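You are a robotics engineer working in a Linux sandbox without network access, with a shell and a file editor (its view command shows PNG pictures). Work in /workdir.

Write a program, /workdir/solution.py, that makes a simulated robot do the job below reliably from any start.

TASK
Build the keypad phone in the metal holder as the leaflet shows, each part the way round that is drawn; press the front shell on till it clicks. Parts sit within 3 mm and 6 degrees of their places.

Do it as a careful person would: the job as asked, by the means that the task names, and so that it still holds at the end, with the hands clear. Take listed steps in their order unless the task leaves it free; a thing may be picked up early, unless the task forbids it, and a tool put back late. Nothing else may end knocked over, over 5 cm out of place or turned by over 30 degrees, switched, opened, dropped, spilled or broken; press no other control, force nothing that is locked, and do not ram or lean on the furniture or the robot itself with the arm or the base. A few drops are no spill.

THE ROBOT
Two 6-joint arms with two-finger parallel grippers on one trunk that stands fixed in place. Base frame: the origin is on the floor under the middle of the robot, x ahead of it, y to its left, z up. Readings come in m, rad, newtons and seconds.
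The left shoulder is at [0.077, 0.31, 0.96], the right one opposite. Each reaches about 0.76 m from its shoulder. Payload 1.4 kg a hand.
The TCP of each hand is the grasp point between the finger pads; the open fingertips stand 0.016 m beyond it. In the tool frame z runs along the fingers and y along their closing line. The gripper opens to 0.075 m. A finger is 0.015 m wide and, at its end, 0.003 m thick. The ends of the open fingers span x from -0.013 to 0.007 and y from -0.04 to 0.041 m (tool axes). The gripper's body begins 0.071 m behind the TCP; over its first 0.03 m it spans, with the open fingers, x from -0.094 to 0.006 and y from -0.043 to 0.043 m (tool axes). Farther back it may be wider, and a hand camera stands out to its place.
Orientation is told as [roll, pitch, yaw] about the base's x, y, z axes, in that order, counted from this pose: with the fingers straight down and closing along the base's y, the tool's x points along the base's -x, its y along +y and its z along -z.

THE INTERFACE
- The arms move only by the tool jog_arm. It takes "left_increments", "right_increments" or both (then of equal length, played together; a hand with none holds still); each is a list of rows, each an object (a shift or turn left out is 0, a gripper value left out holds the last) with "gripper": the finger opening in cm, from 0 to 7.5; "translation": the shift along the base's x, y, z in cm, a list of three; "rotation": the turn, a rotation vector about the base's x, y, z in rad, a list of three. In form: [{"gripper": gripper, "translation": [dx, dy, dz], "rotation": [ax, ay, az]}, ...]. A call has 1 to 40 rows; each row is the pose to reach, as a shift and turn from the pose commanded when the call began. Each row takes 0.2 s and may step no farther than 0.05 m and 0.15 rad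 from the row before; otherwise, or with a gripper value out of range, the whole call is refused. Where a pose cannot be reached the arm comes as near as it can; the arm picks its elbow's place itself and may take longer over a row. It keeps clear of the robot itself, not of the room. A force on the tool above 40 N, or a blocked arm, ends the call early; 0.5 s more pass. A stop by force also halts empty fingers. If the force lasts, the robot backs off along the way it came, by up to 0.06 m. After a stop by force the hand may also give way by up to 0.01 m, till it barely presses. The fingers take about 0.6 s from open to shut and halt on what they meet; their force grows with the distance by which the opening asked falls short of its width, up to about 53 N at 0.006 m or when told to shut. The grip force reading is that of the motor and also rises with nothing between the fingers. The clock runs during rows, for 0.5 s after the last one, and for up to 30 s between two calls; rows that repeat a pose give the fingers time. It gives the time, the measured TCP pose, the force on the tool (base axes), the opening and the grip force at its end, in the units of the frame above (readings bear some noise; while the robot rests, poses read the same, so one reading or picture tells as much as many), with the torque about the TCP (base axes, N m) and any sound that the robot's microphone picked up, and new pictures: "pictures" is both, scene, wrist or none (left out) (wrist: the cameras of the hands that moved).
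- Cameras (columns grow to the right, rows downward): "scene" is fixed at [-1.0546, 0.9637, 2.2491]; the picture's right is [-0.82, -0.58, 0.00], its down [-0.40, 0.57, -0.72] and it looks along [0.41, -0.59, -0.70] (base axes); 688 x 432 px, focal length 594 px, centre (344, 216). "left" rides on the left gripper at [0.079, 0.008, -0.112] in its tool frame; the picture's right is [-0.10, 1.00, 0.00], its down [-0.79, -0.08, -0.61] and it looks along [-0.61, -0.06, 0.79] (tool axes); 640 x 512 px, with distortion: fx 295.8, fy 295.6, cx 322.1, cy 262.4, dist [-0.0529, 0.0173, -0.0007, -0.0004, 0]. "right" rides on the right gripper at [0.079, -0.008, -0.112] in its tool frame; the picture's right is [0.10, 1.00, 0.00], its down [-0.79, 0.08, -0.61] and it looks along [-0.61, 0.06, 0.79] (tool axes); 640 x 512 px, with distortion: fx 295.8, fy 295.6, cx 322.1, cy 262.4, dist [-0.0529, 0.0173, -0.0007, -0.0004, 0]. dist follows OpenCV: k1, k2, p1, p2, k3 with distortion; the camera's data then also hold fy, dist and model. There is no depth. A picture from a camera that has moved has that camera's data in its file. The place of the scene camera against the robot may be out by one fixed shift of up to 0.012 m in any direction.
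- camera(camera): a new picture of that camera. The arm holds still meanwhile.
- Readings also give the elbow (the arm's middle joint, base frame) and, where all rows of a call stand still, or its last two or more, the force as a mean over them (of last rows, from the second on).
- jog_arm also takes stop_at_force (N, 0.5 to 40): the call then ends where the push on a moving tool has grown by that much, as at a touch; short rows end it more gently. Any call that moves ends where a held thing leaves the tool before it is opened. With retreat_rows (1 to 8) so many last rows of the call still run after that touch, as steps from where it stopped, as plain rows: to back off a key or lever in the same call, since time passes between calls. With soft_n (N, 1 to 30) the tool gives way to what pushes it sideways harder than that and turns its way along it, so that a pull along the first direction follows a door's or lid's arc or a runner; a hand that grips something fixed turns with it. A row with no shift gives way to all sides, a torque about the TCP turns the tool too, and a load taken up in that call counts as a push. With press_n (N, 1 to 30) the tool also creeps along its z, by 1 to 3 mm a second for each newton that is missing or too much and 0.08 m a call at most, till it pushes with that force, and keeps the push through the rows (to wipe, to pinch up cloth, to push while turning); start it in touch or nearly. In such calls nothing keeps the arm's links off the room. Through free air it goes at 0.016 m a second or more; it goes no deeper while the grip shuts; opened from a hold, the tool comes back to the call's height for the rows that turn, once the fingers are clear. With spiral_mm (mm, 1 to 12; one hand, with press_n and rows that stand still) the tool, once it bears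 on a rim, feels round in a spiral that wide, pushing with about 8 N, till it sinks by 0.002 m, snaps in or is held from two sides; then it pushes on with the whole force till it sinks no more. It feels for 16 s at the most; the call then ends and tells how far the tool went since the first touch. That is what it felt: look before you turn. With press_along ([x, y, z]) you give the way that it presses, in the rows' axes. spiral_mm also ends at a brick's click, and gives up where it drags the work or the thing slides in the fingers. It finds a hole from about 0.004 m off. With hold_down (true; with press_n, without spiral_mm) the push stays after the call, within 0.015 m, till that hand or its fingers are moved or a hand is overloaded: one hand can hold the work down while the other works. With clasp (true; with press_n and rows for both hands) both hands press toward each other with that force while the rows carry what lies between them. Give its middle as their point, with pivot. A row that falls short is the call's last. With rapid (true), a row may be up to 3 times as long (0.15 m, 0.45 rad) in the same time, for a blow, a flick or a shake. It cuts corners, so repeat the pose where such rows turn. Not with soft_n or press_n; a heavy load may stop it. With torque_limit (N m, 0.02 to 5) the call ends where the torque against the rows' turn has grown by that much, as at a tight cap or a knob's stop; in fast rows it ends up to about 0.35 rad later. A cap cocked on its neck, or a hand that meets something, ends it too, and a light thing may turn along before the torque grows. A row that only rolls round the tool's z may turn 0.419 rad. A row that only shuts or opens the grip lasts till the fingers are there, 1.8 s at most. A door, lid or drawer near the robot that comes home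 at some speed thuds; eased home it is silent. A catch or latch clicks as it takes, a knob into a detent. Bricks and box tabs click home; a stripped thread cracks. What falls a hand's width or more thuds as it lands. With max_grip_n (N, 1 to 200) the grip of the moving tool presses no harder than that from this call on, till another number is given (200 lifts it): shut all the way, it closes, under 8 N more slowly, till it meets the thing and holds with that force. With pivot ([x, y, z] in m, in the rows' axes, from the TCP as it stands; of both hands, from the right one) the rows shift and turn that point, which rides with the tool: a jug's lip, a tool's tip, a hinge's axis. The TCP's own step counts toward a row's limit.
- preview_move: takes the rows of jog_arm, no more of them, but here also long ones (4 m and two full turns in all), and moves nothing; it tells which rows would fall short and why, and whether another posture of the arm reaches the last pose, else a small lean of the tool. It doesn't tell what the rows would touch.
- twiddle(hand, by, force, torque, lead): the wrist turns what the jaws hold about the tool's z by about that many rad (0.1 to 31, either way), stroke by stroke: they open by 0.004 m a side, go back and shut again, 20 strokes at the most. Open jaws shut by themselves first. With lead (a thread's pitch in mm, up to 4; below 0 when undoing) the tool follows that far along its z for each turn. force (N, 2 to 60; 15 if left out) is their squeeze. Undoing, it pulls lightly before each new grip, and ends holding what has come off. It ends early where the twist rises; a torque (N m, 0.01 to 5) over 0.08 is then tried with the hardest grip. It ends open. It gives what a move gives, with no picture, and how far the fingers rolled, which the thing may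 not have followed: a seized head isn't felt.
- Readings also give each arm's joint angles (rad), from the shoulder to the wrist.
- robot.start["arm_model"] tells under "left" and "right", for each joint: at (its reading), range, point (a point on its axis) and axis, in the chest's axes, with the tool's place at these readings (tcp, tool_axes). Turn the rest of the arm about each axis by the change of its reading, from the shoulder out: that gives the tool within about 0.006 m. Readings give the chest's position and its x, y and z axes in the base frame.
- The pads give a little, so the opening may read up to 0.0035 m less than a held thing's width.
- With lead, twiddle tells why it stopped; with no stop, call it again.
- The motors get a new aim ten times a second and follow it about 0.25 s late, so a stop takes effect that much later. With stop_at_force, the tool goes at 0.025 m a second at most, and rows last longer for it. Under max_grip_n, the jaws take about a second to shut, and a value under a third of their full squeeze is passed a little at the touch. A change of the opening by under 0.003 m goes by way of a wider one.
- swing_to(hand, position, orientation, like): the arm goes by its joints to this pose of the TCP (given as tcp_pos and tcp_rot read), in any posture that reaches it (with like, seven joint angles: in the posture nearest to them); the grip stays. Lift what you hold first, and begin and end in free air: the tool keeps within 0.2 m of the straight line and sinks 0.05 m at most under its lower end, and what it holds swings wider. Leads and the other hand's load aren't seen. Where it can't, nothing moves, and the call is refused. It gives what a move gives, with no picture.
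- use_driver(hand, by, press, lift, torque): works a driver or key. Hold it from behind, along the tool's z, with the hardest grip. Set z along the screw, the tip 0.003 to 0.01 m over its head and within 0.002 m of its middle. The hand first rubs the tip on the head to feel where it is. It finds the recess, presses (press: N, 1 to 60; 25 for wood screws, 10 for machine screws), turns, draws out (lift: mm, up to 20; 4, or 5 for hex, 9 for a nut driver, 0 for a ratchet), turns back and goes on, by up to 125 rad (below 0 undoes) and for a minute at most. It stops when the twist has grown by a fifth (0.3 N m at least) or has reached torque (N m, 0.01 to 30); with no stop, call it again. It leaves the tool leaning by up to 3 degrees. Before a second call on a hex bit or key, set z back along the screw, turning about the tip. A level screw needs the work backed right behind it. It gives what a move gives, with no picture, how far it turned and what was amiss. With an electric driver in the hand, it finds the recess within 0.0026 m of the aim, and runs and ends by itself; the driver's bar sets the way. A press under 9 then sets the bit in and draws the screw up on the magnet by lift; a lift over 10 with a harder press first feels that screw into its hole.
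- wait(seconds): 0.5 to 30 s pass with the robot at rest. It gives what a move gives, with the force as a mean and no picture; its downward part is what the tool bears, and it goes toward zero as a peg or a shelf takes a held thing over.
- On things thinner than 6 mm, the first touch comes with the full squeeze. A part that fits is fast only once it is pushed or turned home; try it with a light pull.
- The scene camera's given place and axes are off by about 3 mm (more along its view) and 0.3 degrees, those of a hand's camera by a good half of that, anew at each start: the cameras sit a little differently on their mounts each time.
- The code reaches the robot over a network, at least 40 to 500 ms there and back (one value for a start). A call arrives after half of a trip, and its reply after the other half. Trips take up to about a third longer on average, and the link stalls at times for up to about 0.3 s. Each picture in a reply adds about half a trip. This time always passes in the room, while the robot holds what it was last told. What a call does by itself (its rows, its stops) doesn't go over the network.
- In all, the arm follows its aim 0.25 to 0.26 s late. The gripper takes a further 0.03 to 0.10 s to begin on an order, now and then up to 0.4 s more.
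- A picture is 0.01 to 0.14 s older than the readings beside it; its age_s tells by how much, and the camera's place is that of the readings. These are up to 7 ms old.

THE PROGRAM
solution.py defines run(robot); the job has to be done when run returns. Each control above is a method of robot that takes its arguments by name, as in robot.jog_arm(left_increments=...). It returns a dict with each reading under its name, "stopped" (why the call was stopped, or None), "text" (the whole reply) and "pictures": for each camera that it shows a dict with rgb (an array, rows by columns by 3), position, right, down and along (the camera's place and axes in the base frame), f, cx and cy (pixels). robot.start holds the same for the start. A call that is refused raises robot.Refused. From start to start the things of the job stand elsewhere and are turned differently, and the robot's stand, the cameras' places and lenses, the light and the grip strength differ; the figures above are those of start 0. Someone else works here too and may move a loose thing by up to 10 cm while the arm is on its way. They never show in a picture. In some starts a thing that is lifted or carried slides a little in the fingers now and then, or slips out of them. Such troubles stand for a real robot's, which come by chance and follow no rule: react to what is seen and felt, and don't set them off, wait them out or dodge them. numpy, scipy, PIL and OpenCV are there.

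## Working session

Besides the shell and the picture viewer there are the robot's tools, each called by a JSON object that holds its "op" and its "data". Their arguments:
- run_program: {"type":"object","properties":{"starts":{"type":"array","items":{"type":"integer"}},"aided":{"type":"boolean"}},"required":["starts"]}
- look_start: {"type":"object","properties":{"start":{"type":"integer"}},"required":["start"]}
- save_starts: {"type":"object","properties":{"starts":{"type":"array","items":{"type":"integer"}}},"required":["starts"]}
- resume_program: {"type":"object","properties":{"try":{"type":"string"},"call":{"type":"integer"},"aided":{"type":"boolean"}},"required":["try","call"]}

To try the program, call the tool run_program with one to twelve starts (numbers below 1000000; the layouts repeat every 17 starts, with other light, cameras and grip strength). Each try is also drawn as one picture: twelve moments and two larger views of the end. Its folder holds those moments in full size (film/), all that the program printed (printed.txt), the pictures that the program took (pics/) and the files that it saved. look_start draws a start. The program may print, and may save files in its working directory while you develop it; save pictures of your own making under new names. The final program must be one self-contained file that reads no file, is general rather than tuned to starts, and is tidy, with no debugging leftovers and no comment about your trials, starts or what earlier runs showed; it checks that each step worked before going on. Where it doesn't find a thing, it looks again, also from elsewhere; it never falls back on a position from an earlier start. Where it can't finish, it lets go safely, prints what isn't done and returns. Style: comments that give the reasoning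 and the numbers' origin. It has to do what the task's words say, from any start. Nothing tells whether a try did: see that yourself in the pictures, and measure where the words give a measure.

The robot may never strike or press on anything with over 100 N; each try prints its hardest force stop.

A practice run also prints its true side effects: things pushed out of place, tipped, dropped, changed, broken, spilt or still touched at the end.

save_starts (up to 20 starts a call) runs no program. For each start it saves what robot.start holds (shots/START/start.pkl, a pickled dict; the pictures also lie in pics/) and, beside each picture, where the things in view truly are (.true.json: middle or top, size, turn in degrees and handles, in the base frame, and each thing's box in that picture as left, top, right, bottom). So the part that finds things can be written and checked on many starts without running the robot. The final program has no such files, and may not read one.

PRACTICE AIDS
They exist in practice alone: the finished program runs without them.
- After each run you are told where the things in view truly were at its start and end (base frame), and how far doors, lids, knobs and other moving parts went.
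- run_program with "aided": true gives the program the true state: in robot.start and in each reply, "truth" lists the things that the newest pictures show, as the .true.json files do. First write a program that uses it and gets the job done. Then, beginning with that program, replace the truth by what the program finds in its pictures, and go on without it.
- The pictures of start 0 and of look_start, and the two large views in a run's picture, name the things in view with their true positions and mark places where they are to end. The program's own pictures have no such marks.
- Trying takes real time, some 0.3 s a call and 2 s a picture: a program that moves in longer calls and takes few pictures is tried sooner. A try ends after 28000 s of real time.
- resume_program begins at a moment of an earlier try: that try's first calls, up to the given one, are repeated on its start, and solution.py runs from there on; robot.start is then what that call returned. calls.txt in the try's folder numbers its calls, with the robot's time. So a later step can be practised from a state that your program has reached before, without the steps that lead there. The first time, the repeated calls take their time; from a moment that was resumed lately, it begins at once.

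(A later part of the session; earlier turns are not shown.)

```bash
cd /workdir; ls; ls dev src runs; wc -l src/*.py dev/*.py; cat src/a_geometry.py src/b_shapes.py
```

```text
dev
pics
runs
shots
solution.py
src
start0
dev:
addon.py
an7.py
ba.py
ba2.pkl
base0.py
eng0.py
fitfinger.py
fitrear.py
kin.py
layouts.py
look.py
main.py
mk.sh
mont.py
replay.py
t_survey.py
util.py

runs:
002_start1
003_start13
004_start13
005_start15
006_start15
007_start15
008_start0
008_start16
008_start4
008_start8

src:
a_geometry.py
b_shapes.py
c_vision.py
d_arm.py
e_world.py
f_job.py
   115 src/a_geometry.py
   221 src/b_shapes.py
   223 src/c_vision.py
   292 src/d_arm.py
   173 src/e_world.py
    34 src/f_job.py
    20 dev/addon.py
    16 dev/an7.py
    67 dev/ba.py
    23 dev/base0.py
   176 dev/eng0.py
    50 dev/fitfinger.py
    37 dev/fitrear.py
    27 dev/kin.py
    25 dev/layouts.py
    33 dev/look.py
  1058 dev/main.py
    17 dev/mont.py
    58 dev/replay.py
    22 dev/t_survey.py
    37 dev/util.py
  2724 total
"""Assemble the keypad phone in its holder.

The arms are read to a few millimetres and degrees, but the pockets leave 0.3 mm
of play and about 1 mm of chamfer. So every part is steered by sight: edge models
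of all things are fitted to the hand cameras' pictures, one Kalman filter holds
the things' poses together with the arms' errors, and each approach is repeated
until the picture shows that it is right. Lengths are in mm, angles in rad.
"""
import functools
import itertools
import math

import cv2
import numpy as np
from scipy.spatial import ConvexHull
from scipy.spatial.transform import Rotation

inv = np.linalg.inv
norm = np.linalg.norm
DEGREE = math.pi / 180


class Failure(Exception):
    """A step could not be done."""


# --------------------------------------------------------------------------
# Poses are 4 x 4 matrices. A small change of one is a twist (shift, turn) in
# its own axes.
# --------------------------------------------------------------------------

def motion(change):
    pose = np.eye(4)
    pose[:3, :3] = cv2.Rodrigues(np.array(change[3:], float))[0]
    pose[:3, 3] = change[:3]
    return pose


def twist(pose):
    return np.r_[pose[:3, 3], Rotation.from_matrix(pose[:3, :3]).as_rotvec()]


def flat(x=0.0, y=0.0, z=0.0, yaw=0.0):
    return motion([x, y, z, 0, 0, yaw])


def yaw_of(pose):
    return math.atan2(pose[1, 0], pose[0, 0])


def tilt_of(pose):
    return math.acos(min(1.0, pose[2, 2]))


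def levelled(pose):
    return flat(*pose[:3, 3], yaw_of(pose))


def raised(pose, height):
    return flat(z=height) @ pose


def mapped(pose, points):
    return points @ pose[:3, :3].T + pose[:3, 3]


def adjoint(pose):
    """Takes twists from the axes of the pose into the axes it is given in."""
    turn = pose[:3, :3]
    return np.block([[turn, np.cross(pose[:3, 3], turn.T).T], [np.zeros((3, 3)), turn]])


def spread(across, up, tilt, yaw):
    """Covariance of a pose from standard deviations in mm and degrees."""
    return np.diag(np.r_[across, across, up, np.array([tilt, tilt, yaw]) * DEGREE] ** 2)


def rectangle(x, y, width, length, radius=0.0):
    """Outline with rounded corners, anticlockwise from the lower right."""
    points = []
    for k, (sx, sy) in enumerate(((1, -1), (1, 1), (-1, 1), (-1, -1))):
        for angle in (np.linspace(0, 90, 5 if radius else 1) + 90 * (k - 1)) * DEGREE:
            points.append((x + sx * (width / 2 - radius) + radius * math.cos(angle),
                           y + sy * (length / 2 - radius) + radius * math.sin(angle)))
    return np.array(points)


def circle(x, y, radius, sides):
    """Polygon whose sides touch the circle."""
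    angles = np.arange(sides) * 2 * math.pi / sides
    return [x, y] + radius / math.cos(math.pi / sides) * np.c_[np.cos(angles), np.sin(angles)]


def convex(points):
    """A convex solid, as rows (normal, offset) that are negative inside."""
    return np.unique(ConvexHull(points).equations.round(6), axis=0)


def prism(outline, bottom, top):
    return convex([(*point, z) for point in outline for z in (bottom, top)])


def hidden(solids, eye, points, margin):
    """Which points lie behind one of the solids, grown by the margin."""
    result = np.zeros(len(points), bool)
    for solid in solids:
        closing = (points - eye) @ solid[:, :3].T
        closing[closing == 0] = 1e-9
        crossing = (margin - solid[:, 3] - solid[:, :3] @ eye) / closing
        enters = np.where(closing < 0, crossing, 0).max(1)
        leaves = np.where(closing > 0, crossing, 1).min(1)
        result |= enters < np.minimum(leaves, 1)
    return result


# --------------------------------------------------------------------------
# The things. Sizes were measured in close pictures from many sides. Each has
# its origin in the middle of its underside, with y toward the phone's top.
# --------------------------------------------------------------------------

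TABLE = 740.0            # heights in the base frame: the bench,
MAT = TABLE + 4          # the grey mats on it,
PLATE = TABLE + 10       # the holder's plate
STAND = MAT + 8          # and the narrow stands that the parts lie on

# An edge is known by the mix of log(R, G, B) that is greater on its inner side.
# Logarithms make this independent of brightness and colour cast.
CUES = {
    'red': (1, -1, 0), 'green': (-1, 1, 0), 'blue': (-1, 0, 1), 'yellow': (.5, .5, -1),
    'light': (.33, .33, .33), 'dark': (-.33, -.33, -.33), 'metal': (-1, -.5, 1.5),
    'mat': (-1, -.6, .8), 'lit red': (2, 0, 0), 'shaded red': (-2, 0, 0),
}
# Where a side wall faces the camera its foot is the edge that shows; where it
# faces away, its top. Printed marks show from everywhere.
MARK, TOP, FOOT = range(3)


class Shape:
    """Points along a thing's edges, and the solids that it fills."""

    def __init__(self, width, length, height, turns=1, pitch=2.0):
        self.size = np.array([width, length, height])
        self.turns = turns       # how many ways round it looks the same
        self.pitch = pitch
        self.rows, self.groups, self.solids, self.screens = [], [], [], []

    def line(self, start, end, outward, cue, kind, group):
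        start, way = np.array(start, float), np.subtract(end, start)
        length = norm(way)
        if group not in self.groups:
            self.groups.append(group)
        count = max(1, round((length - 1) / self.pitch))
        inset = min(0.7, length / 2)         # corners are blurred
        for along in inset + (length - 2 * inset) * (np.arange(count) + 0.5) / count:
            self.rows.append(np.r_[start + way * along / length, way / length, outward,
                                   CUES[cue], kind, self.groups.index(group)])

    def ring(self, outline, z, cue, kind, group, hole=False, skip=None):
        for k, (a, b) in enumerate(zip(outline, np.roll(outline, -1, 0))):
            if k != skip:
                outward = np.array([b[1] - a[1], a[0] - b[0], 0]) / norm(b - a)
                self.line((*a, z), (*b, z), -outward if hole else outward, cue, kind, group)

    def block(self, outline, bottom, top, cue, foot=True):
        self.ring(outline, top, cue, TOP, 'outline')
        if foot:
            self.ring(outline, bottom, cue, FOOT, 'outline')
        self.solids.append(prism(outline, bottom, top))

    def finish(self):
        rows = np.array(self.rows)
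        self.points, self.tangents, self.outward, self.cues = np.split(rows[:, :12], 4, axis=1)
        self.kind, self.group = rows[:, 12:].T.astype(int)
        self.corners = np.c_[rectangle(0, 0, *self.size[:2]), np.zeros(4)]
        return self

    def facing(self, eye):
        """Which edge points the thing itself lets an eye see."""
        rays = eye - self.points
        front = (rays * self.outward).sum(1) > 0
        shown = (self.kind == MARK) | (front == (self.kind == FOOT))
        steep = rays[:, 2] > 0.2 * norm(rays, axis=1)
        return shown & steep & ~hidden(self.screens, eye, self.points, -0.25)


QUADRANTS = list(itertools.product((-1, 1), repeat=2))


def holder_shape():
    shape = Shape(86, 158, 4)        # its origin lies in the top of the plate
    shape.block(rectangle(0, 0, 85.9, 158.1, 5), -10, 0, 'metal', foot=False)
    shape.ring(rectangle(0, -73.15, 52, 6), 0, 'yellow', MARK, 'strip')
    for sx, sy in QUADRANTS:
        shape.ring(circle(sx * 37.05, sy * 73.1, 3.5, 12), 0.3, 'dark', MARK, 'screws')
        shape.solids.append(prism(rectangle(sx * 28, sy * 56, 3, 14), 0, 4))
        shape.solids.append(prism(rectangle(sx * 18, sy * 63, 19, 3), 0, 4))
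    return shape.finish()


def mat_shape(length):
    shape = Shape(170, length, 4, turns=2, pitch=6.0)
    shape.block(rectangle(0, 0, 170, length, 6), 0, 3.75, 'mat', foot=False)
    return shape.finish()


def rear_shape():
    shape = Shape(52, 122, 3.5)      # height of the rim; the corner posts stand higher
    for s in (-1, 1):
        for z, kind, side, end in ((3.5, TOP, 46, 13), (0, FOOT, 56, 21)):
            shape.line((s * 26.15, -side, z), (s * 26.15, side, z), (s, 0, 0), 'red', kind, 'outline')
            shape.line((-end, s * 61.1, z), (end, s * 61.1, z), (0, s, 0), 'red', kind, 'outline')
        shape.line((s * 22.6, -46, 3.5), (s * 22.6, 46, 3.5), (-s, 0, 0), 'lit red', MARK, 'rim')
        shape.line((-13, s * 57.75, 3.5), (13, s * 57.75, 3.5), (0, -s, 0), 'lit red', MARK, 'rim')
    for pocket in ((0, 14.1, 24.6, 13.6), (-9.5, 32.1, 12.6, 12.6), (9.5, 32.1, 12.6, 12.6),
                   (0, 48.15, 16.6, 8.6)):
        shape.ring(rectangle(*pocket), 1.2, 'shaded red', FOOT, 'pockets', hole=True)
    shape.screens = [prism(rectangle(sx * 20, sy * 54, 10, 13), 3.5, 12) for sx, sy in QUADRANTS]
    shape.solids = shape.screens + [prism(rectangle(0, 0, 52, 122), 0, 3.7)]
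    return shape.finish()


def front_shape():
    shape = Shape(52, 122, 12.8)
    shape.block(rectangle(0, 0, 51.9, 121.9, 4), 0, 12.8, 'red')
    shape.ring(rectangle(0, 22.15, 31.9, 34.8), 12.8, 'red', TOP, 'screen window', hole=True)
    shape.ring(rectangle(0, -29.1, 34.3, 44.2), 12.8, 'red', TOP, 'key window', hole=True)
    shape.ring(rectangle(0, 49.45, 12.1, 1.9), 12.8, 'red', MARK, 'slot', hole=True)
    return shape.finish()


def board_shape():
    shape = Shape(40.7, 110.6, 1.25)
    for z, kind in ((1.25, TOP), (0, FOOT)):     # the stretches that are free of guides
        for s in (-1, 1):
            for a, b in ((-42, -17), (8, 31)):
                shape.line((s * 20.35, a, z), (s * 20.35, b, z), (s, 0, 0), 'green', kind, 'outline')
            shape.line((s * 11, 55.3, z), (s * 19, 55.3, z), (0, 1, 0), 'green', kind, 'outline')
        shape.line((-7, -55.3, z), (7, -55.3, z), (0, -1, 0), 'green', kind, 'outline')
    shape.ring(rectangle(0, 21.1, 26.2, 30.25), 1.25, 'green', MARK, 'shield', hole=True)
    for column, row in itertools.product((-1, 0, 1), range(6)):
        shape.ring(circle(10.9 * column, -9.36 - 7.51 * row, 2.2, 6), 1.25, 'red', MARK, 'dots')
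    shape.solids = [prism(rectangle(0, 0, 40.7, 110.6), 0, 1.25),
                    prism(rectangle(0, 49.5, 16, 9), 1.25, 2.8)]
    return shape.finish()


def battery_shape():
    shape = Shape(36, 52, 6.7)
    shape.ring(rectangle(0, -2.7, 36.15, 47), 6.7, 'blue', TOP, 'outline', skip=1)
    shape.ring(rectangle(0, 0, 36.15, 52.4), 0, 'blue', FOOT, 'outline')
    shape.line((-18, 20.8, 6.7), (18, 20.8, 6.7), (0, 1, 0), 'blue', MARK, 'strip')
    shape.ring(rectangle(0, 23.5, 36.15, 5.4), 6.7, 'light', MARK, 'strip', skip=3)
    for x in (4.03, 9.06, 14.09):
        shape.ring(rectangle(x, 23.6, 3.2, 3.5), 6.7, 'yellow', MARK, 'strip')
    shape.solids = [prism(rectangle(0, 0, 36, 52), 0, 6.7)]
    return shape.finish()


def display_shape():
    shape = Shape(34.7, 43, 4.5)
    shape.block(rectangle(0, 0, 34.7, 43), 0, 4.5, 'light', foot=False)
    shape.ring(rectangle(0, 2.45, 32, 35.5), 4.5, 'dark', MARK, 'screen')
    shape.ring(rectangle(0, -19.13, 22.1, 4.75), 4.5, 'yellow', MARK, 'flex')
    return shape.finish()


def keypad_shape():
    shape = Shape(36, 46, 4.2)       # height of the base; the keys stand on it
    shape.block(rectangle(0, 0, 36.05, 46.15, 2), 0, 4.2, 'light', foot=False)
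    for column, row in itertools.product((-1, 0, 1), range(4)):
        shape.ring(rectangle(10.93 * column, 7.52 * row - 18, 9.95, 6.4), 7.2, 'light', TOP, 'keys')
    shape.ring(rectangle(-10.93, 14.65, 9.95, 11.3), 7.2, 'green', TOP, 'green key')
    shape.ring(rectangle(10.93, 14.65, 9.95, 11.3), 7.2, 'red', TOP, 'red key')
    shape.screens = [prism(rectangle(0, -0.45, 31.8, 41.5), 4.2, 7.2)]
    shape.solids += shape.screens
    return shape.finish()


def small_shape(size, radius, turns, cue, marks, mark_cue, hole=False, foot=True):
    shape = Shape(*size, turns=turns, pitch=1.3)
    shape.block(rectangle(0, 0, *size[:2], radius), 0, size[2], cue, foot)
    for outline in marks:
        shape.ring(outline, size[2], mark_cue, MARK, 'mark', hole)
    return shape.finish()


def speaker_shape():
    return small_shape((23.5, 12.5, 6.6), 2.5, 2, 'dark', [rectangle(0, 0, 18.7, 8.35, 4)], 'light')


def torch_shape():
    lamps = [rectangle(x, 0, 4.9, 4.9) for x in (-4, 4)]
    return small_shape((15.75, 7.95, 6.5), 0, 2, 'light', lamps, 'yellow')


def lens_shape():
    return small_shape((11.6, 11.6, 6.7), 0, 4, 'yellow', [rectangle(0, 0, 7.05, 7.05)], 'yellow', True)


def motor_shape():
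    return small_shape((11.4, 11.4, 6.6), 5.6, 4, 'light', [circle(0, 0, 3.5, 12)], 'blue', foot=False)


def earpiece_shape():
    return small_shape((13.5, 6.6, 4.55), 0, 2, 'yellow', [rectangle(0, 0, 9, 3.05)], 'yellow', True)


# A finger is a blade. Its edge on the camera's side runs along the tool's z to
# this corner; its flat end is 13 mm wide and 2.7 mm thick, and from there it
# widens by 0.7 and thickens by 0.16 mm for each mm (fitted to its silhouette).
FINGERTIP = np.array([7.0, 0.0, 16.0])
FINGER_POINTS = np.array([(x, y, 16 - back) for back in (0, 2, 4, 7, 11, 16, 24, 34)
                          for x in np.linspace(7, -6 - 0.7 * back, 8)
                          for y in (0, 2.7 + 0.16 * back)])


def fingers_shape(opening):
    shape = Shape(13, opening, 0, pitch=1.5)
    tip, back = (7, 0, 16), (7, 2.68, 16)
    bend, root, heel = (7.6, 7.12, -11.66), (8.13, 12.05, -25), (-6, 0, 16)
    for s in (-1, 1):
        for a, b, outward in ((tip, back, (0, 0, 1)), (back, bend, (0, s, 0)),
                              (bend, root, (0, s, 0)), (tip, heel, (0, -s, 0))):
            ends = [(x, s * (opening / 2 + y), z) for x, y, z in (a, b)]
            shape.line(*ends, outward, 'dark', MARK, 'outline')
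    return shape.finish()


def gripper_solids(opening):
    """What the fingers and their body hide from the hand's camera."""
    blade = [(7, 0, 16), (-6, 0, 16), (7, 3, 16), (-6, 3, 16)]
    blade += [(x, y, -71) for x in (9, -72) for y in (0, 27)]
    solids = [convex([(x, s * (opening / 2 + y), z) for x, y, z in blade]) for s in (-1, 1)]
    return solids + [convex(list(itertools.product((8, -100), (-62, 62), (-62, -110))))]
```

```bash
cd /workdir; cat src/c_vision.py
```

```text
# --------------------------------------------------------------------------
# Pictures: finding shapes and fitting them.
# --------------------------------------------------------------------------

WORK_AREA = (170, 720, -340, 380)    # x and y between which things are sought


def sample(image, pixels):
    grid = pixels.reshape(len(pixels), -1, 2).astype(np.float32)
    values = cv2.remap(image, grid[..., 0], grid[..., 1], cv2.INTER_LINEAR,
                       borderMode=cv2.BORDER_REPLICATE)
    return values.reshape(*pixels.shape[:-1], -1)


class Fit:
    """A shape's pose in the camera's axes, and what the edges say about it."""

    def __init__(self, pose, shape, shown, found, weights, pull, cost):
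        self.pose = pose
        self.shown, self.found = shown, found    # indices of edge points
        self.weights, self.pull = weights, pull  # normal equations of a twist from the pose
        self.cost = cost                         # squared sigmas from the expected pose
        self.share = len(found) / len(shown)
        totals = np.bincount(shape.group[shown], minlength=len(shape.groups))
        hits = np.bincount(shape.group[found], minlength=len(shape.groups))
        self.shares = {name: hit / total for name, hit, total in zip(shape.groups, hits, totals)
                       if total >= 4}
        self.merit = len(found) - 0.5 * len(shown) - 0.25 * cost


class Picture:
    def __init__(self, data):
        self.rgb = data['rgb'].astype(np.float32)
        self.log = np.log(self.rgb + 20)         # the 20 keeps noise in the dark small
        self.focal = np.array([data['f'], data.get('fy', data['f'])])
        self.centre = np.array([data['cx'], data['cy']])
        self.distortion = data.get('dist', np.zeros(5))
        self.limit = np.array(self.rgb.shape[1::-1])
        self.slopes = {}

    def project(self, points):
        k1, k2, p1, p2, k3 = self.distortion
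        depth = np.maximum(points[..., 2], 1.0)
        x, y = np.clip(points[..., 0] / depth, -2, 2), np.clip(points[..., 1] / depth, -2, 2)
        r = x * x + y * y
        return self.centre + self.focal * np.stack(
            [x * k + 2 * p1 * x * y + p2 * (r + 2 * x * x),
             y * k + 2 * p2 * x * y + p1 * (r + 2 * y * y)], -1)

    def covers(self, points):
        pixels = self.project(points)
        return ((pixels > 6) & (pixels < self.limit - 7)).all(-1) & (points[..., 2] > 30)

    def edges(self, shape, pose, which):
        """Pixels of edge points, their outward normals, and pixels moved per twist."""
        points = shape.points[which]
        pixels = self.project(mapped(pose, points))
        rate = np.stack([self.project(mapped(pose, points + 0.01 * axis)) - pixels
                         for axis in np.eye(3)], -1) / 0.01
        normals = (rate @ shape.tangents[which][..., None])[:, ::-1, 0] * [1, -1]
        normals /= norm(normals, axis=1, keepdims=True)
        outward = (rate @ shape.outward[which][..., None])[..., 0]
        normals *= np.where((normals * outward).sum(1, keepdims=True) < 0, -1, 1)
        return pixels, normals, np.concatenate([rate, np.cross(points[:, None], rate)], -1)

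    def match(self, shape, pose, which, reach):
        """Seeks each edge along its normal, up to reach pixels away."""
        pixels, normals, _ = self.edges(shape, pose, which)
        offsets = np.arange(-reach - 2.5, reach + 2.6, 0.5)
        line = pixels[:, None] + offsets[:, None] * normals[:, None]
        beside = normals[:, None, ::-1] * [1, -1]
        profile = sum(sample(self.rgb, line + k * beside) for k in (-1, 0, 1)) / 3
        level = (np.log(profile + 20) * shape.cues[which][:, None]).sum(2)
        drop, offsets = level[:, 3:-7] - level[:, 7:-3], offsets[5:-5]
        nearness = np.exp(-0.5 * (offsets / (0.9 * reach)) ** 2)
        best = (np.minimum(drop, 0.5 + 0.2 * drop) * nearness).argmax(1)
        rows = np.arange(len(best))
        strength = drop[rows, best]
        # The cue picks the edge; its exact place is the steepest change of the
        # plain colours, since logarithms would pull it to the darker side.
        window = profile[rows[:, None], best[:, None] + np.arange(11)]
        contrast = window[:, 1:3].mean(1) - window[:, 8:10].mean(1)
        level = (window * contrast[:, None]).sum(2)
        slope = level[:, :-2] - level[:, 2:]
        peak = slope[:, 2:7].argmax(1) + 2
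        a, b, c = (slope[rows, peak + k] for k in (-1, 0, 1))
        fraction = np.clip(0.5 * (a - c) / np.minimum(a - 2 * b + c, -1e-6), -1, 1)
        targets = pixels + normals * (offsets[best] + 0.5 * (peak - 4 + fraction))[:, None]
        good = (strength > 0.07) & (b >= a) & (b >= c)      # grain gives about 0.02
        return which[good], targets[good], np.minimum(1, strength[good] / 0.25)

    def slope(self, blur):
        if blur not in self.slopes:
            smooth = cv2.GaussianBlur(self.log, (0, 0), blur)
            self.slopes[blur] = [cv2.Sobel(smooth, cv2.CV_32F, *order) * blur / 8
                                 for order in ((1, 0), (0, 1))]
        return self.slopes[blur]

    def scan(self, shape, pose, which, doubt):
        """Tries a grid of poses within three sigmas; gives the best few and the grid's step."""
        which = which[::max(1, len(which) // 70)]
        pixels, normals, rate = self.edges(shape, pose, which)
        root = np.linalg.cholesky(doubt)
        effect = (normals[:, None] @ rate)[:, 0] @ root / math.sqrt(len(which))
        _, sizes, axes = np.linalg.svd(effect, full_matrices=False)
        step = 1.0
        while np.prod(2 * np.floor(3 * sizes / step) + 1) > 6000:
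            step *= 1.15
        steps = [np.arange(-n, n + 1) for n in np.floor(3 * sizes / step)]
        grid = np.stack(np.meshgrid(*steps), -1).reshape(-1, len(sizes))
        sigmas = grid * step / np.maximum(sizes, 1e-9)
        near = norm(sigmas, axis=1) < 4
        grid, sigmas = grid[near], sigmas[near]
        twists = sigmas @ axes @ root.T
        moved = pixels[:, None] + (rate @ twists.T).transpose(0, 2, 1)
        slopes = self.slope(1 if step < 2.2 else 2 if step < 4.5 else 4)
        drop = sum(-(sample(slopes[k], moved) @ shape.cues[which][..., None])[..., 0] * normals[:, [k]]
                   for k in (0, 1))
        score = np.tanh(drop / 0.05).mean(0) - 0.004 * (sigmas ** 2).sum(1)
        poses = []
        while len(poses) < 3 and score.max() > -1:
            best = score.argmax()
            poses.append(pose @ motion(twists[best]))
            score[norm(grid - grid[best], axis=1) < 2.5] = -2
        return poses, step

    def refine(self, shape, pose, expected, doubt, visible, reach):
        """Robust least squares on the edges, held by the expected pose."""
        stiffness = inv(doubt)
        for reach in [r for r in (9, 6, 4, 3) if r <= reach] + [2, 1.5]:
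            shown = visible(pose)
            if len(shown) < 8:
                return None
            which, targets, strength = self.match(shape, pose, shown, reach)
            if len(which) < 6:
                return None
            for last in (False, False, True):
                pixels, normals, rate = self.edges(shape, pose, which)
                errors = ((targets - pixels) * normals).sum(1)
                # Blur and shading make a group of edges look too wide or too
                # narrow as a whole, by some 0.25 px: one more unknown each.
                rows = np.c_[(normals[:, None] @ rate)[:, 0],
                             shape.group[which][:, None] == np.arange(len(shape.groups))]
                trust = strength / (1 + (errors / max(0.45, reach / 3.5)) ** 2) ** 1.5 / 0.4 ** 2
                matrix, vector = rows.T @ (rows * trust[:, None]), rows.T @ (trust * errors)
                coupling = matrix[:6, 6:] @ inv(matrix[6:, 6:] + np.eye(len(shape.groups)) / 0.25 ** 2)
                weights = matrix[:6, :6] - coupling @ matrix[6:, :6]
                pull = vector[:6] - coupling @ vector[6:]
                away = twist(inv(expected) @ pose)
                if not last:
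                    pose = pose @ motion(np.linalg.solve(weights + stiffness, pull - stiffness @ away))
        found = which[np.abs(errors) < 0.75]
        return Fit(pose, shape, shown, found, weights, pull, away @ stiffness @ away)

    def fit(self, shape, expected, doubt, visible, scope=None):
        """The best fit near the expected pose, or None. Scope narrows the first scan."""
        shown = visible(expected)
        if len(shown) < 8:
            return None
        starts, step = self.scan(shape, expected, shown, doubt if scope is None else scope)
        best = None
        for start in starts:
            fit = self.refine(shape, start, expected, doubt, visible, 1.5 * step + 1.5)
            if fit and (best is None or fit.merit > best.merit):
                best = fit
            if best and best.share > 0.8:
                break
        return best

    def proposals(self, shape, camera, height, blocked, count):
        """Level poses at which the shape's top matches the picture, seen from above."""
        radius = norm(shape.size[:2]) / 2
        cell = float(np.clip(radius / 22, 1.0, 6.0))
        span = 1.3 * (camera[2, 3] - height) + 80         # farther out the view is too slanting
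        xs, ys = (np.arange(max(WORK_AREA[2 * k], camera[k, 3] - span),
                            min(WORK_AREA[2 * k + 1], camera[k, 3] + span), cell) for k in (0, 1))
        if min(len(xs), len(ys)) < 8:
            return []
        plane = np.stack([*np.meshgrid(xs, ys), np.full((len(ys), len(xs)), height + shape.size[2])], -1)
        points = mapped(inv(camera), plane)
        pixels = self.project(points)
        free = self.covers(points) & (sample(blocked, pixels)[..., 0] < 0.5)
        plan = sample(cv2.GaussianBlur(self.log, (0, 0), 0.5 * cell), pixels)
        half = int(radius / cell) + 2

        @functools.cache
        def field(cue):
            """Direction in which the cue falls, fading out where it hardly does."""
            level = cv2.GaussianBlur((plan @ cue).astype(np.float32), (0, 0), 0.7)
            slope = np.stack([cv2.Sobel(level, cv2.CV_32F, *order) / 8 for order in ((1, 0), (0, 1))])
            return -slope * free / np.sqrt((slope ** 2).sum(0) + 0.04 ** 2)

        @functools.cache
        def agreement(cue, sixteenth):
            angle = sixteenth * math.pi / 8
            cosine = field(cue)[0] * math.cos(angle) + field(cue)[1] * math.sin(angle)
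            return np.pad(cosine * np.abs(cosine), half).astype(np.float32)

        top = np.flatnonzero(shape.kind != FOOT)
        top = top[np.linspace(0, len(top) - 1, min(len(top), 110)).astype(int)]
        # Steps of yaw that move the corners by two cells.
        yaws = np.linspace(0, math.tau / shape.turns,
                           math.ceil(math.pi * radius / cell / shape.turns), endpoint=False)
        best, best_yaw = np.full(free.shape, -1.0), np.zeros(free.shape)
        for yaw in yaws:
            spots = np.round(mapped(flat(yaw=yaw), shape.points[top]) / cell + half).astype(int)
            angles = np.arctan2(shape.outward[top, 1], shape.outward[top, 0]) + yaw
            score = np.zeros(free.shape, np.float32)
            for (column, row, _), cue, angle in zip(spots, shape.cues[top], angles):
                values = agreement(tuple(cue), round(angle * 8 / math.pi) % 16)
                score += values[row:row + len(ys), column:column + len(xs)]
            score /= len(top)
            best_yaw[score > best] = yaw
            best = np.maximum(best, score)
        poses = []
        while len(poses) < count and best.max() > 0.08:
            row, column = np.unravel_index(best.argmax(), best.shape)
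            poses.append(flat(xs[column], ys[row], height, best_yaw[row, column]))
            cv2.circle(best, (int(column), int(row)), 4, -1, -1)
        return poses
```

```bash
cd /workdir; cat src/d_arm.py
```

```text
# --------------------------------------------------------------------------
# One Kalman filter for all poses and for the arms' errors.
# --------------------------------------------------------------------------

class Estimate:
    """A pose or a list of numbers, and its slot in the filter."""

    def __init__(self, value, slot):
        self.value, self.slot = value, slot

    def nudge(self, change):
        self.value = self.value @ motion(change) if self.value.ndim == 2 else self.value + change


class Filter:
    def __init__(self):
        self.covariance = np.zeros((0, 0))
        self.estimates = []

    def add(self, value, covariance):
        size = len(self.covariance)
        estimate = Estimate(value, slice(size, size + len(covariance)))
        self.covariance = np.pad(self.covariance, (0, len(covariance)))
        self.loosen(estimate, covariance)
        self.estimates.append(estimate)
        return estimate

    def rows(self, estimate, block=np.eye(6)):
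        rows = np.zeros((len(block), len(self.covariance)))
        rows[:, estimate.slot] = block
        return rows

    def doubt(self, rows):
        return rows @ self.covariance @ rows.T

    def loosen(self, estimate, covariance):
        self.covariance[estimate.slot, estimate.slot] += covariance

    def recast(self, estimate, value, rows):
        """Gives the estimate a new value whose error follows from the old errors by rows."""
        estimate.value = value
        self.covariance[estimate.slot] = rows @ self.covariance
        self.covariance[:, estimate.slot] = self.covariance @ rows.T

    def reset(self, estimate, value, covariance):
        self.recast(estimate, value, 0 * self.rows(estimate))
        self.loosen(estimate, covariance)

    def update(self, predict, measured, weights, pull):
        """Takes in normal equations for a twist from a measured pose.

        predict() gives that pose as the estimates have it, and its rows.
        """
        total = np.zeros(len(self.covariance))
        for _ in range(3):
            pose, rows = predict()
            gain = self.covariance @ rows.T @ inv(np.eye(6) + weights @ self.doubt(rows))
            change = gain @ (pull + weights @ (twist(inv(pose) @ measured) + rows @ total)) - total
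            total += change
            for estimate in self.estimates:
                estimate.nudge(change[estimate.slot])
        self.covariance -= gain @ weights @ rows @ self.covariance
        self.covariance = (self.covariance + self.covariance.T) / 2


# --------------------------------------------------------------------------
# The arms.
# --------------------------------------------------------------------------

FINGERS_DOWN = np.diag([-1.0, 1.0, -1.0, 1.0])
TRANSIT = 812.0          # TCP height at which a held part clears all things by 15 mm
# Friction holds a joint until its command is this far off (rad). A joint lands
# to a few tenths of a mm only if it always comes from the same side, so every
# move backs off by the whole dead band and this run-up, and then eases in.
DEAD_BAND = np.array([0.006, 0.008, 0.006, 0.006, 0.015, 0.008])
RUN_UP = np.array([0.003, 0.003, 0.003, 0.004, 0.005, 0.006])
# What the smooth error model leaves unexplained: backlash, mostly.
WOBBLE = spread(0.9, 0.9, 0.22, 0.22)


class Stopped(Failure):
    """The robot ended a move early."""


class Chain:
    """Kinematics from the robot's own arm model."""

    def __init__(self, start, side):
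        model, moving = start['arm_model'][side], [0, 1, 3, 4, 5, 6]
        chest = np.array(start['chest position'])
        self.mirror = 1 if side == 'right' else -1
        self.at, self.limits, self.axes = (np.array(model[key])[moving] for key in ('at', 'range', 'axis'))
        self.axes /= norm(self.axes, axis=1, keepdims=True)
        self.points = 1000 * (np.array(model['point'])[moving] + chest)
        self.tool = flat(*1000 * (model['tcp'] + chest))
        self.tool[:3, :3] = Rotation.from_matrix(np.transpose(model['tool_axes'])).as_matrix()
        self.wrist = mapped(inv(self.tool), self.points[3])

    def forward(self, joints):
        """The tool's pose, and its twist for a turn of each joint."""
        pose, points, axes = np.eye(4), [], []
        for point, axis, angle in zip(self.points, self.axes, joints - self.at):
            points.append(mapped(pose, point))
            axes.append(pose[:3, :3] @ axis)
            turn = motion(np.r_[0, 0, 0, axis * angle])
            turn[:3, 3] = point - turn[:3, :3] @ point
            pose = pose @ turn
        pose = pose @ self.tool
        shifts = np.cross(axes, pose[:3, 3] - np.array(points))
        return pose, np.hstack([shifts @ pose[:3, :3], np.array(axes) @ pose[:3, :3]]).T

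    def heading(self, pose):
        """Bearing of the arm, and the hand's yaw counted on from it without a jump."""
        outward = mapped(pose, self.wrist) - self.points[0]
        bearing = math.atan2(outward[1], outward[0])
        return bearing, bearing + math.remainder(math.atan2(-pose[0, 1], pose[1, 1]) - bearing, math.tau)

    def inverse(self, pose):
        """Joint angles for a pose with the fingers downward; None if it is out of reach."""
        bearing, yaw = self.heading(pose)
        joints = np.array([self.mirror * bearing, 0.6, 1.4, 0.9, 1.57, self.mirror * (bearing - yaw)])
        for _ in range(16):
            reached, rates = self.forward(joints)
            error = twist(inv(reached) @ pose)
            if np.abs(error).max() < 1e-4:
                return joints
            step = np.linalg.solve(rates.T @ rates + 1e-7 * np.eye(6), rates.T @ error)
            joints += step * min(1, 0.5 / np.abs(step).max())
            if joints[2] < 0.03:
                break
        return None

    def slack(self, joints):
        """How far the nearest joint is from its limit."""
        if joints is None:
            return -1.0
        return min((joints - self.limits[:, 0]).min(), (self.limits[:, 1] - joints).min())


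class Arm:
    def __init__(self, robot, side, kalman):
        self.robot, self.side, self.kalman = robot, side, kalman
        self.chain = Chain(robot.start, side)
        self.reading = self.read(robot.start)
        self.opening = 1000 * robot.start[side + '_grip_width']
        self.command = self.reading
        self.sag = np.zeros(6)       # command less reading in the middle of the dead bands
        self.reply = robot.start
        # The readings are off by joint offsets, by bending under the arm's weight
        # and by offsets of the shoulder and of the tool, which has most of the 2
        # to 6 degrees. The camera is off its told place by some 2 mm.
        sigmas = [0.012] * 9 + [4] * 3 + [0.006] * 3 + [5] * 3 + [0.05] * 3
        self.errors = kalman.add(np.zeros(len(sigmas)), np.diag(sigmas) ** 2)
        self.wobble = kalman.add(np.zeros(6), WOBBLE)
        data = robot.start['pictures'][side]
        camera = flat(*1000 * np.array(data['position']))
        camera[:3, :3] = Rotation.from_matrix(np.c_[data['right'], data['down'], data['along']]).as_matrix()
        self.mount = kalman.add(inv(self.reading) @ camera, spread(2, 2, 0.2, 0.2))
        self.effects = self.error_effects(self.reading)

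    def read(self, reply):
        pose = flat(*1000 * np.array(reply[self.side + '_tcp_pos']))
        pose[:3, :3] = Rotation.from_euler('xyz', reply[self.side + '_tcp_rot']).as_matrix()
        return pose @ FINGERS_DOWN

    def joints(self, pose):
        joints = self.chain.inverse(pose)
        if joints is None:
            raise Failure(f'the {self.side} arm cannot reach')
        return joints

    def error_effects(self, pose):
        """Twist of the tool for each of the arm's errors."""
        rates = self.chain.forward(self.joints(pose))[1]
        levers = (pose[:3, :3] @ rates[:3, 1:4])[2] / 400     # weight's lever about the pitch joints
        shoulder = adjoint(inv(pose) @ flat(*self.chain.points[0]))
        return np.hstack([rates, rates[:, 1:4] * levers, shoulder, np.eye(6)])

    def tool(self):
        """Where the tool truly is, and the filter's rows for that."""
        pose = self.reading @ motion(self.effects @ self.errors.value + self.wobble.value)
        return pose, self.kalman.rows(self.errors, self.effects) + self.kalman.rows(self.wobble)

    def camera(self):
        pose, rows = self.tool()
        return pose @ self.mount.value, adjoint(inv(self.mount.value)) @ rows + self.kalman.rows(self.mount)

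    def memory(self, pose):
        """The share of the wobble that stays on the way to a reading."""
        way = twist(inv(self.reading) @ pose)
        length = norm(way[:3]) + 100 * norm(way[3:])
        return math.exp(-length / 60) * (0.995 if length < 0.5 else 0.93)

    def reading_for(self, goal):
        """What will be read when the tool truly is at the goal."""
        pose = goal @ inv(motion(self.effects @ self.errors.value))
        error = self.error_effects(pose) @ self.errors.value + self.memory(pose) * self.wobble.value
        return goal @ inv(motion(error))

    def follow(self, path, opening=None, look=False, **options):
        """Sends a list of commanded poses, one a row."""
        while path:
            rows = []
            for pose in path[:40]:
                turn = twist(pose @ inv(self.command))[3:]
                if norm(turn) > 2.5:         # a rotation vector flips at pi
                    break
                rows.append({'translation': ((pose - self.command)[:3, 3] / 10).tolist(),
                             'rotation': turn.tolist()})
                if opening is not None:
                    rows[-1]['gripper'] = float(np.clip(opening / 10, 0, 7.5))
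            end, path = path[len(rows) - 1], path[len(rows):]
            if look and not path:
                options['pictures'] = 'wrist'
            self.reply = self.robot.jog_arm(**{self.side + '_increments': rows}, **options)
            reading = self.read(self.reply)
            keep = self.memory(reading)
            self.kalman.recast(self.wobble, keep * self.wobble.value, keep * self.kalman.rows(self.wobble))
            self.kalman.loosen(self.wobble, (1 - keep ** 2) * WOBBLE)
            self.reading, self.effects = reading, self.error_effects(reading)
            self.opening = 1000 * self.reply[self.side + '_grip_width']
            self.command = end
            if self.reply['stopped']:
                self.command = self.biased(reading, np.zeros(6))
                raise Stopped(self.reply['stopped'])

    def biased(self, reading, sides):
        """The command that leaves the arm at a reading, its joints coming from these sides."""
        return self.chain.forward(self.joints(reading) + self.sag + sides * DEAD_BAND)[0]

    def sinking(self, pose):
        """Joint turns for each mm straight down."""
        rates = self.chain.forward(self.joints(pose))[1]
        return np.linalg.solve(rates, np.r_[-pose[2, :3], 0, 0, 0])

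    def line(self, start, end, stride=26.0):
        """Rows from pose to pose that start and end softly and keep a held part level."""
        swing = self.chain.heading(end)[1] - self.chain.heading(start)[1]
        rest = twist(inv(start) @ flat(yaw=-swing) @ end)[3:]
        way = end[:3, 3] - start[:3, 3]
        # The fastest row is 1.5 times the mean, and must stay under 50 mm and 0.15 rad.
        count = math.ceil(max(norm(way) / stride, (abs(swing) + norm(rest)) / 0.09, 1))
        path = []
        for k in np.arange(1, count + 1) / count:
            share = k * k * (3 - 2 * k)
            pose = flat(yaw=share * swing) @ start @ motion(np.r_[0, 0, 0, share * rest])
            pose[:3, 3] = start[:3, 3] + share * way
            path.append(pose)
        return path

    def rise(self, height):
        """Rows straight up. The first takes up the dead bands, or the tool would swerve."""
        sinking = self.sinking(self.reading)
        start = self.biased(self.reading, -np.sign(sinking) * (np.abs(sinking) > 3e-4))
        first = min(height, 12.0)
        path = [start] + self.line(start, raised(start, first), 4)
        return path + (self.line(path[-1], raised(start, height)) if height > first else [])

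    def go(self, goal, opening=None, look=True):
        """Brings the tool truly to the goal: by the transit height if it is far."""
        reading = self.reading_for(goal)
        sinking = self.sinking(reading)
        # The joints that going down does not move get fixed sides.
        sides = np.where(np.abs(sinking) > 3e-4, np.sign(sinking), [1, 1, 1, 1, -1, 1])
        joints = self.joints(reading) + self.sag + sides * DEAD_BAND
        run_up = -sides * (2 * DEAD_BAND + RUN_UP) - 1.5 * sinking
        approach = [self.chain.forward(joints + share * run_up)[0]
                    for share in (1, 0.55, 0.3, 0.17, 0.09, 0.045, 0.02, 0)]
        way = reading - self.reading
        path = [self.command]
        if norm(way[:2, 3]) > 20 or norm(way[:3, :3]) > 0.35:
            if self.reading[2, 3] < TRANSIT:
                path += self.rise(TRANSIT - self.reading[2, 3])
            path += self.line(path[-1], raised(approach[0], max(0, TRANSIT - reading[2, 3])))
        elif way[2, 3] > 8:
            path += self.rise(way[2, 3])
        path += self.line(path[-1], approach[0])
        self.follow(path[1:] + approach, opening, look)
        # What the command was ahead of the reading tells the sag for the next move.
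        arrived = self.joints(self.reading)
        self.sag = np.clip(joints - arrived - sides * DEAD_BAND, -0.04, 0.04)
        self.command = self.chain.forward(arrived + self.sag + sides * DEAD_BAND)[0]

    def sink(self, depth, look=True):
        """Goes on straight down after go(), with no joint turning back."""
        shares = (0.3, 0.55, 0.75, 0.88, 0.96, 1, 1)
        self.follow([raised(self.command, -depth * share) for share in shares], look=look)

    def grip(self, opening, look=False, **options):
        self.follow([self.command] * 2, opening, look, **options)
```

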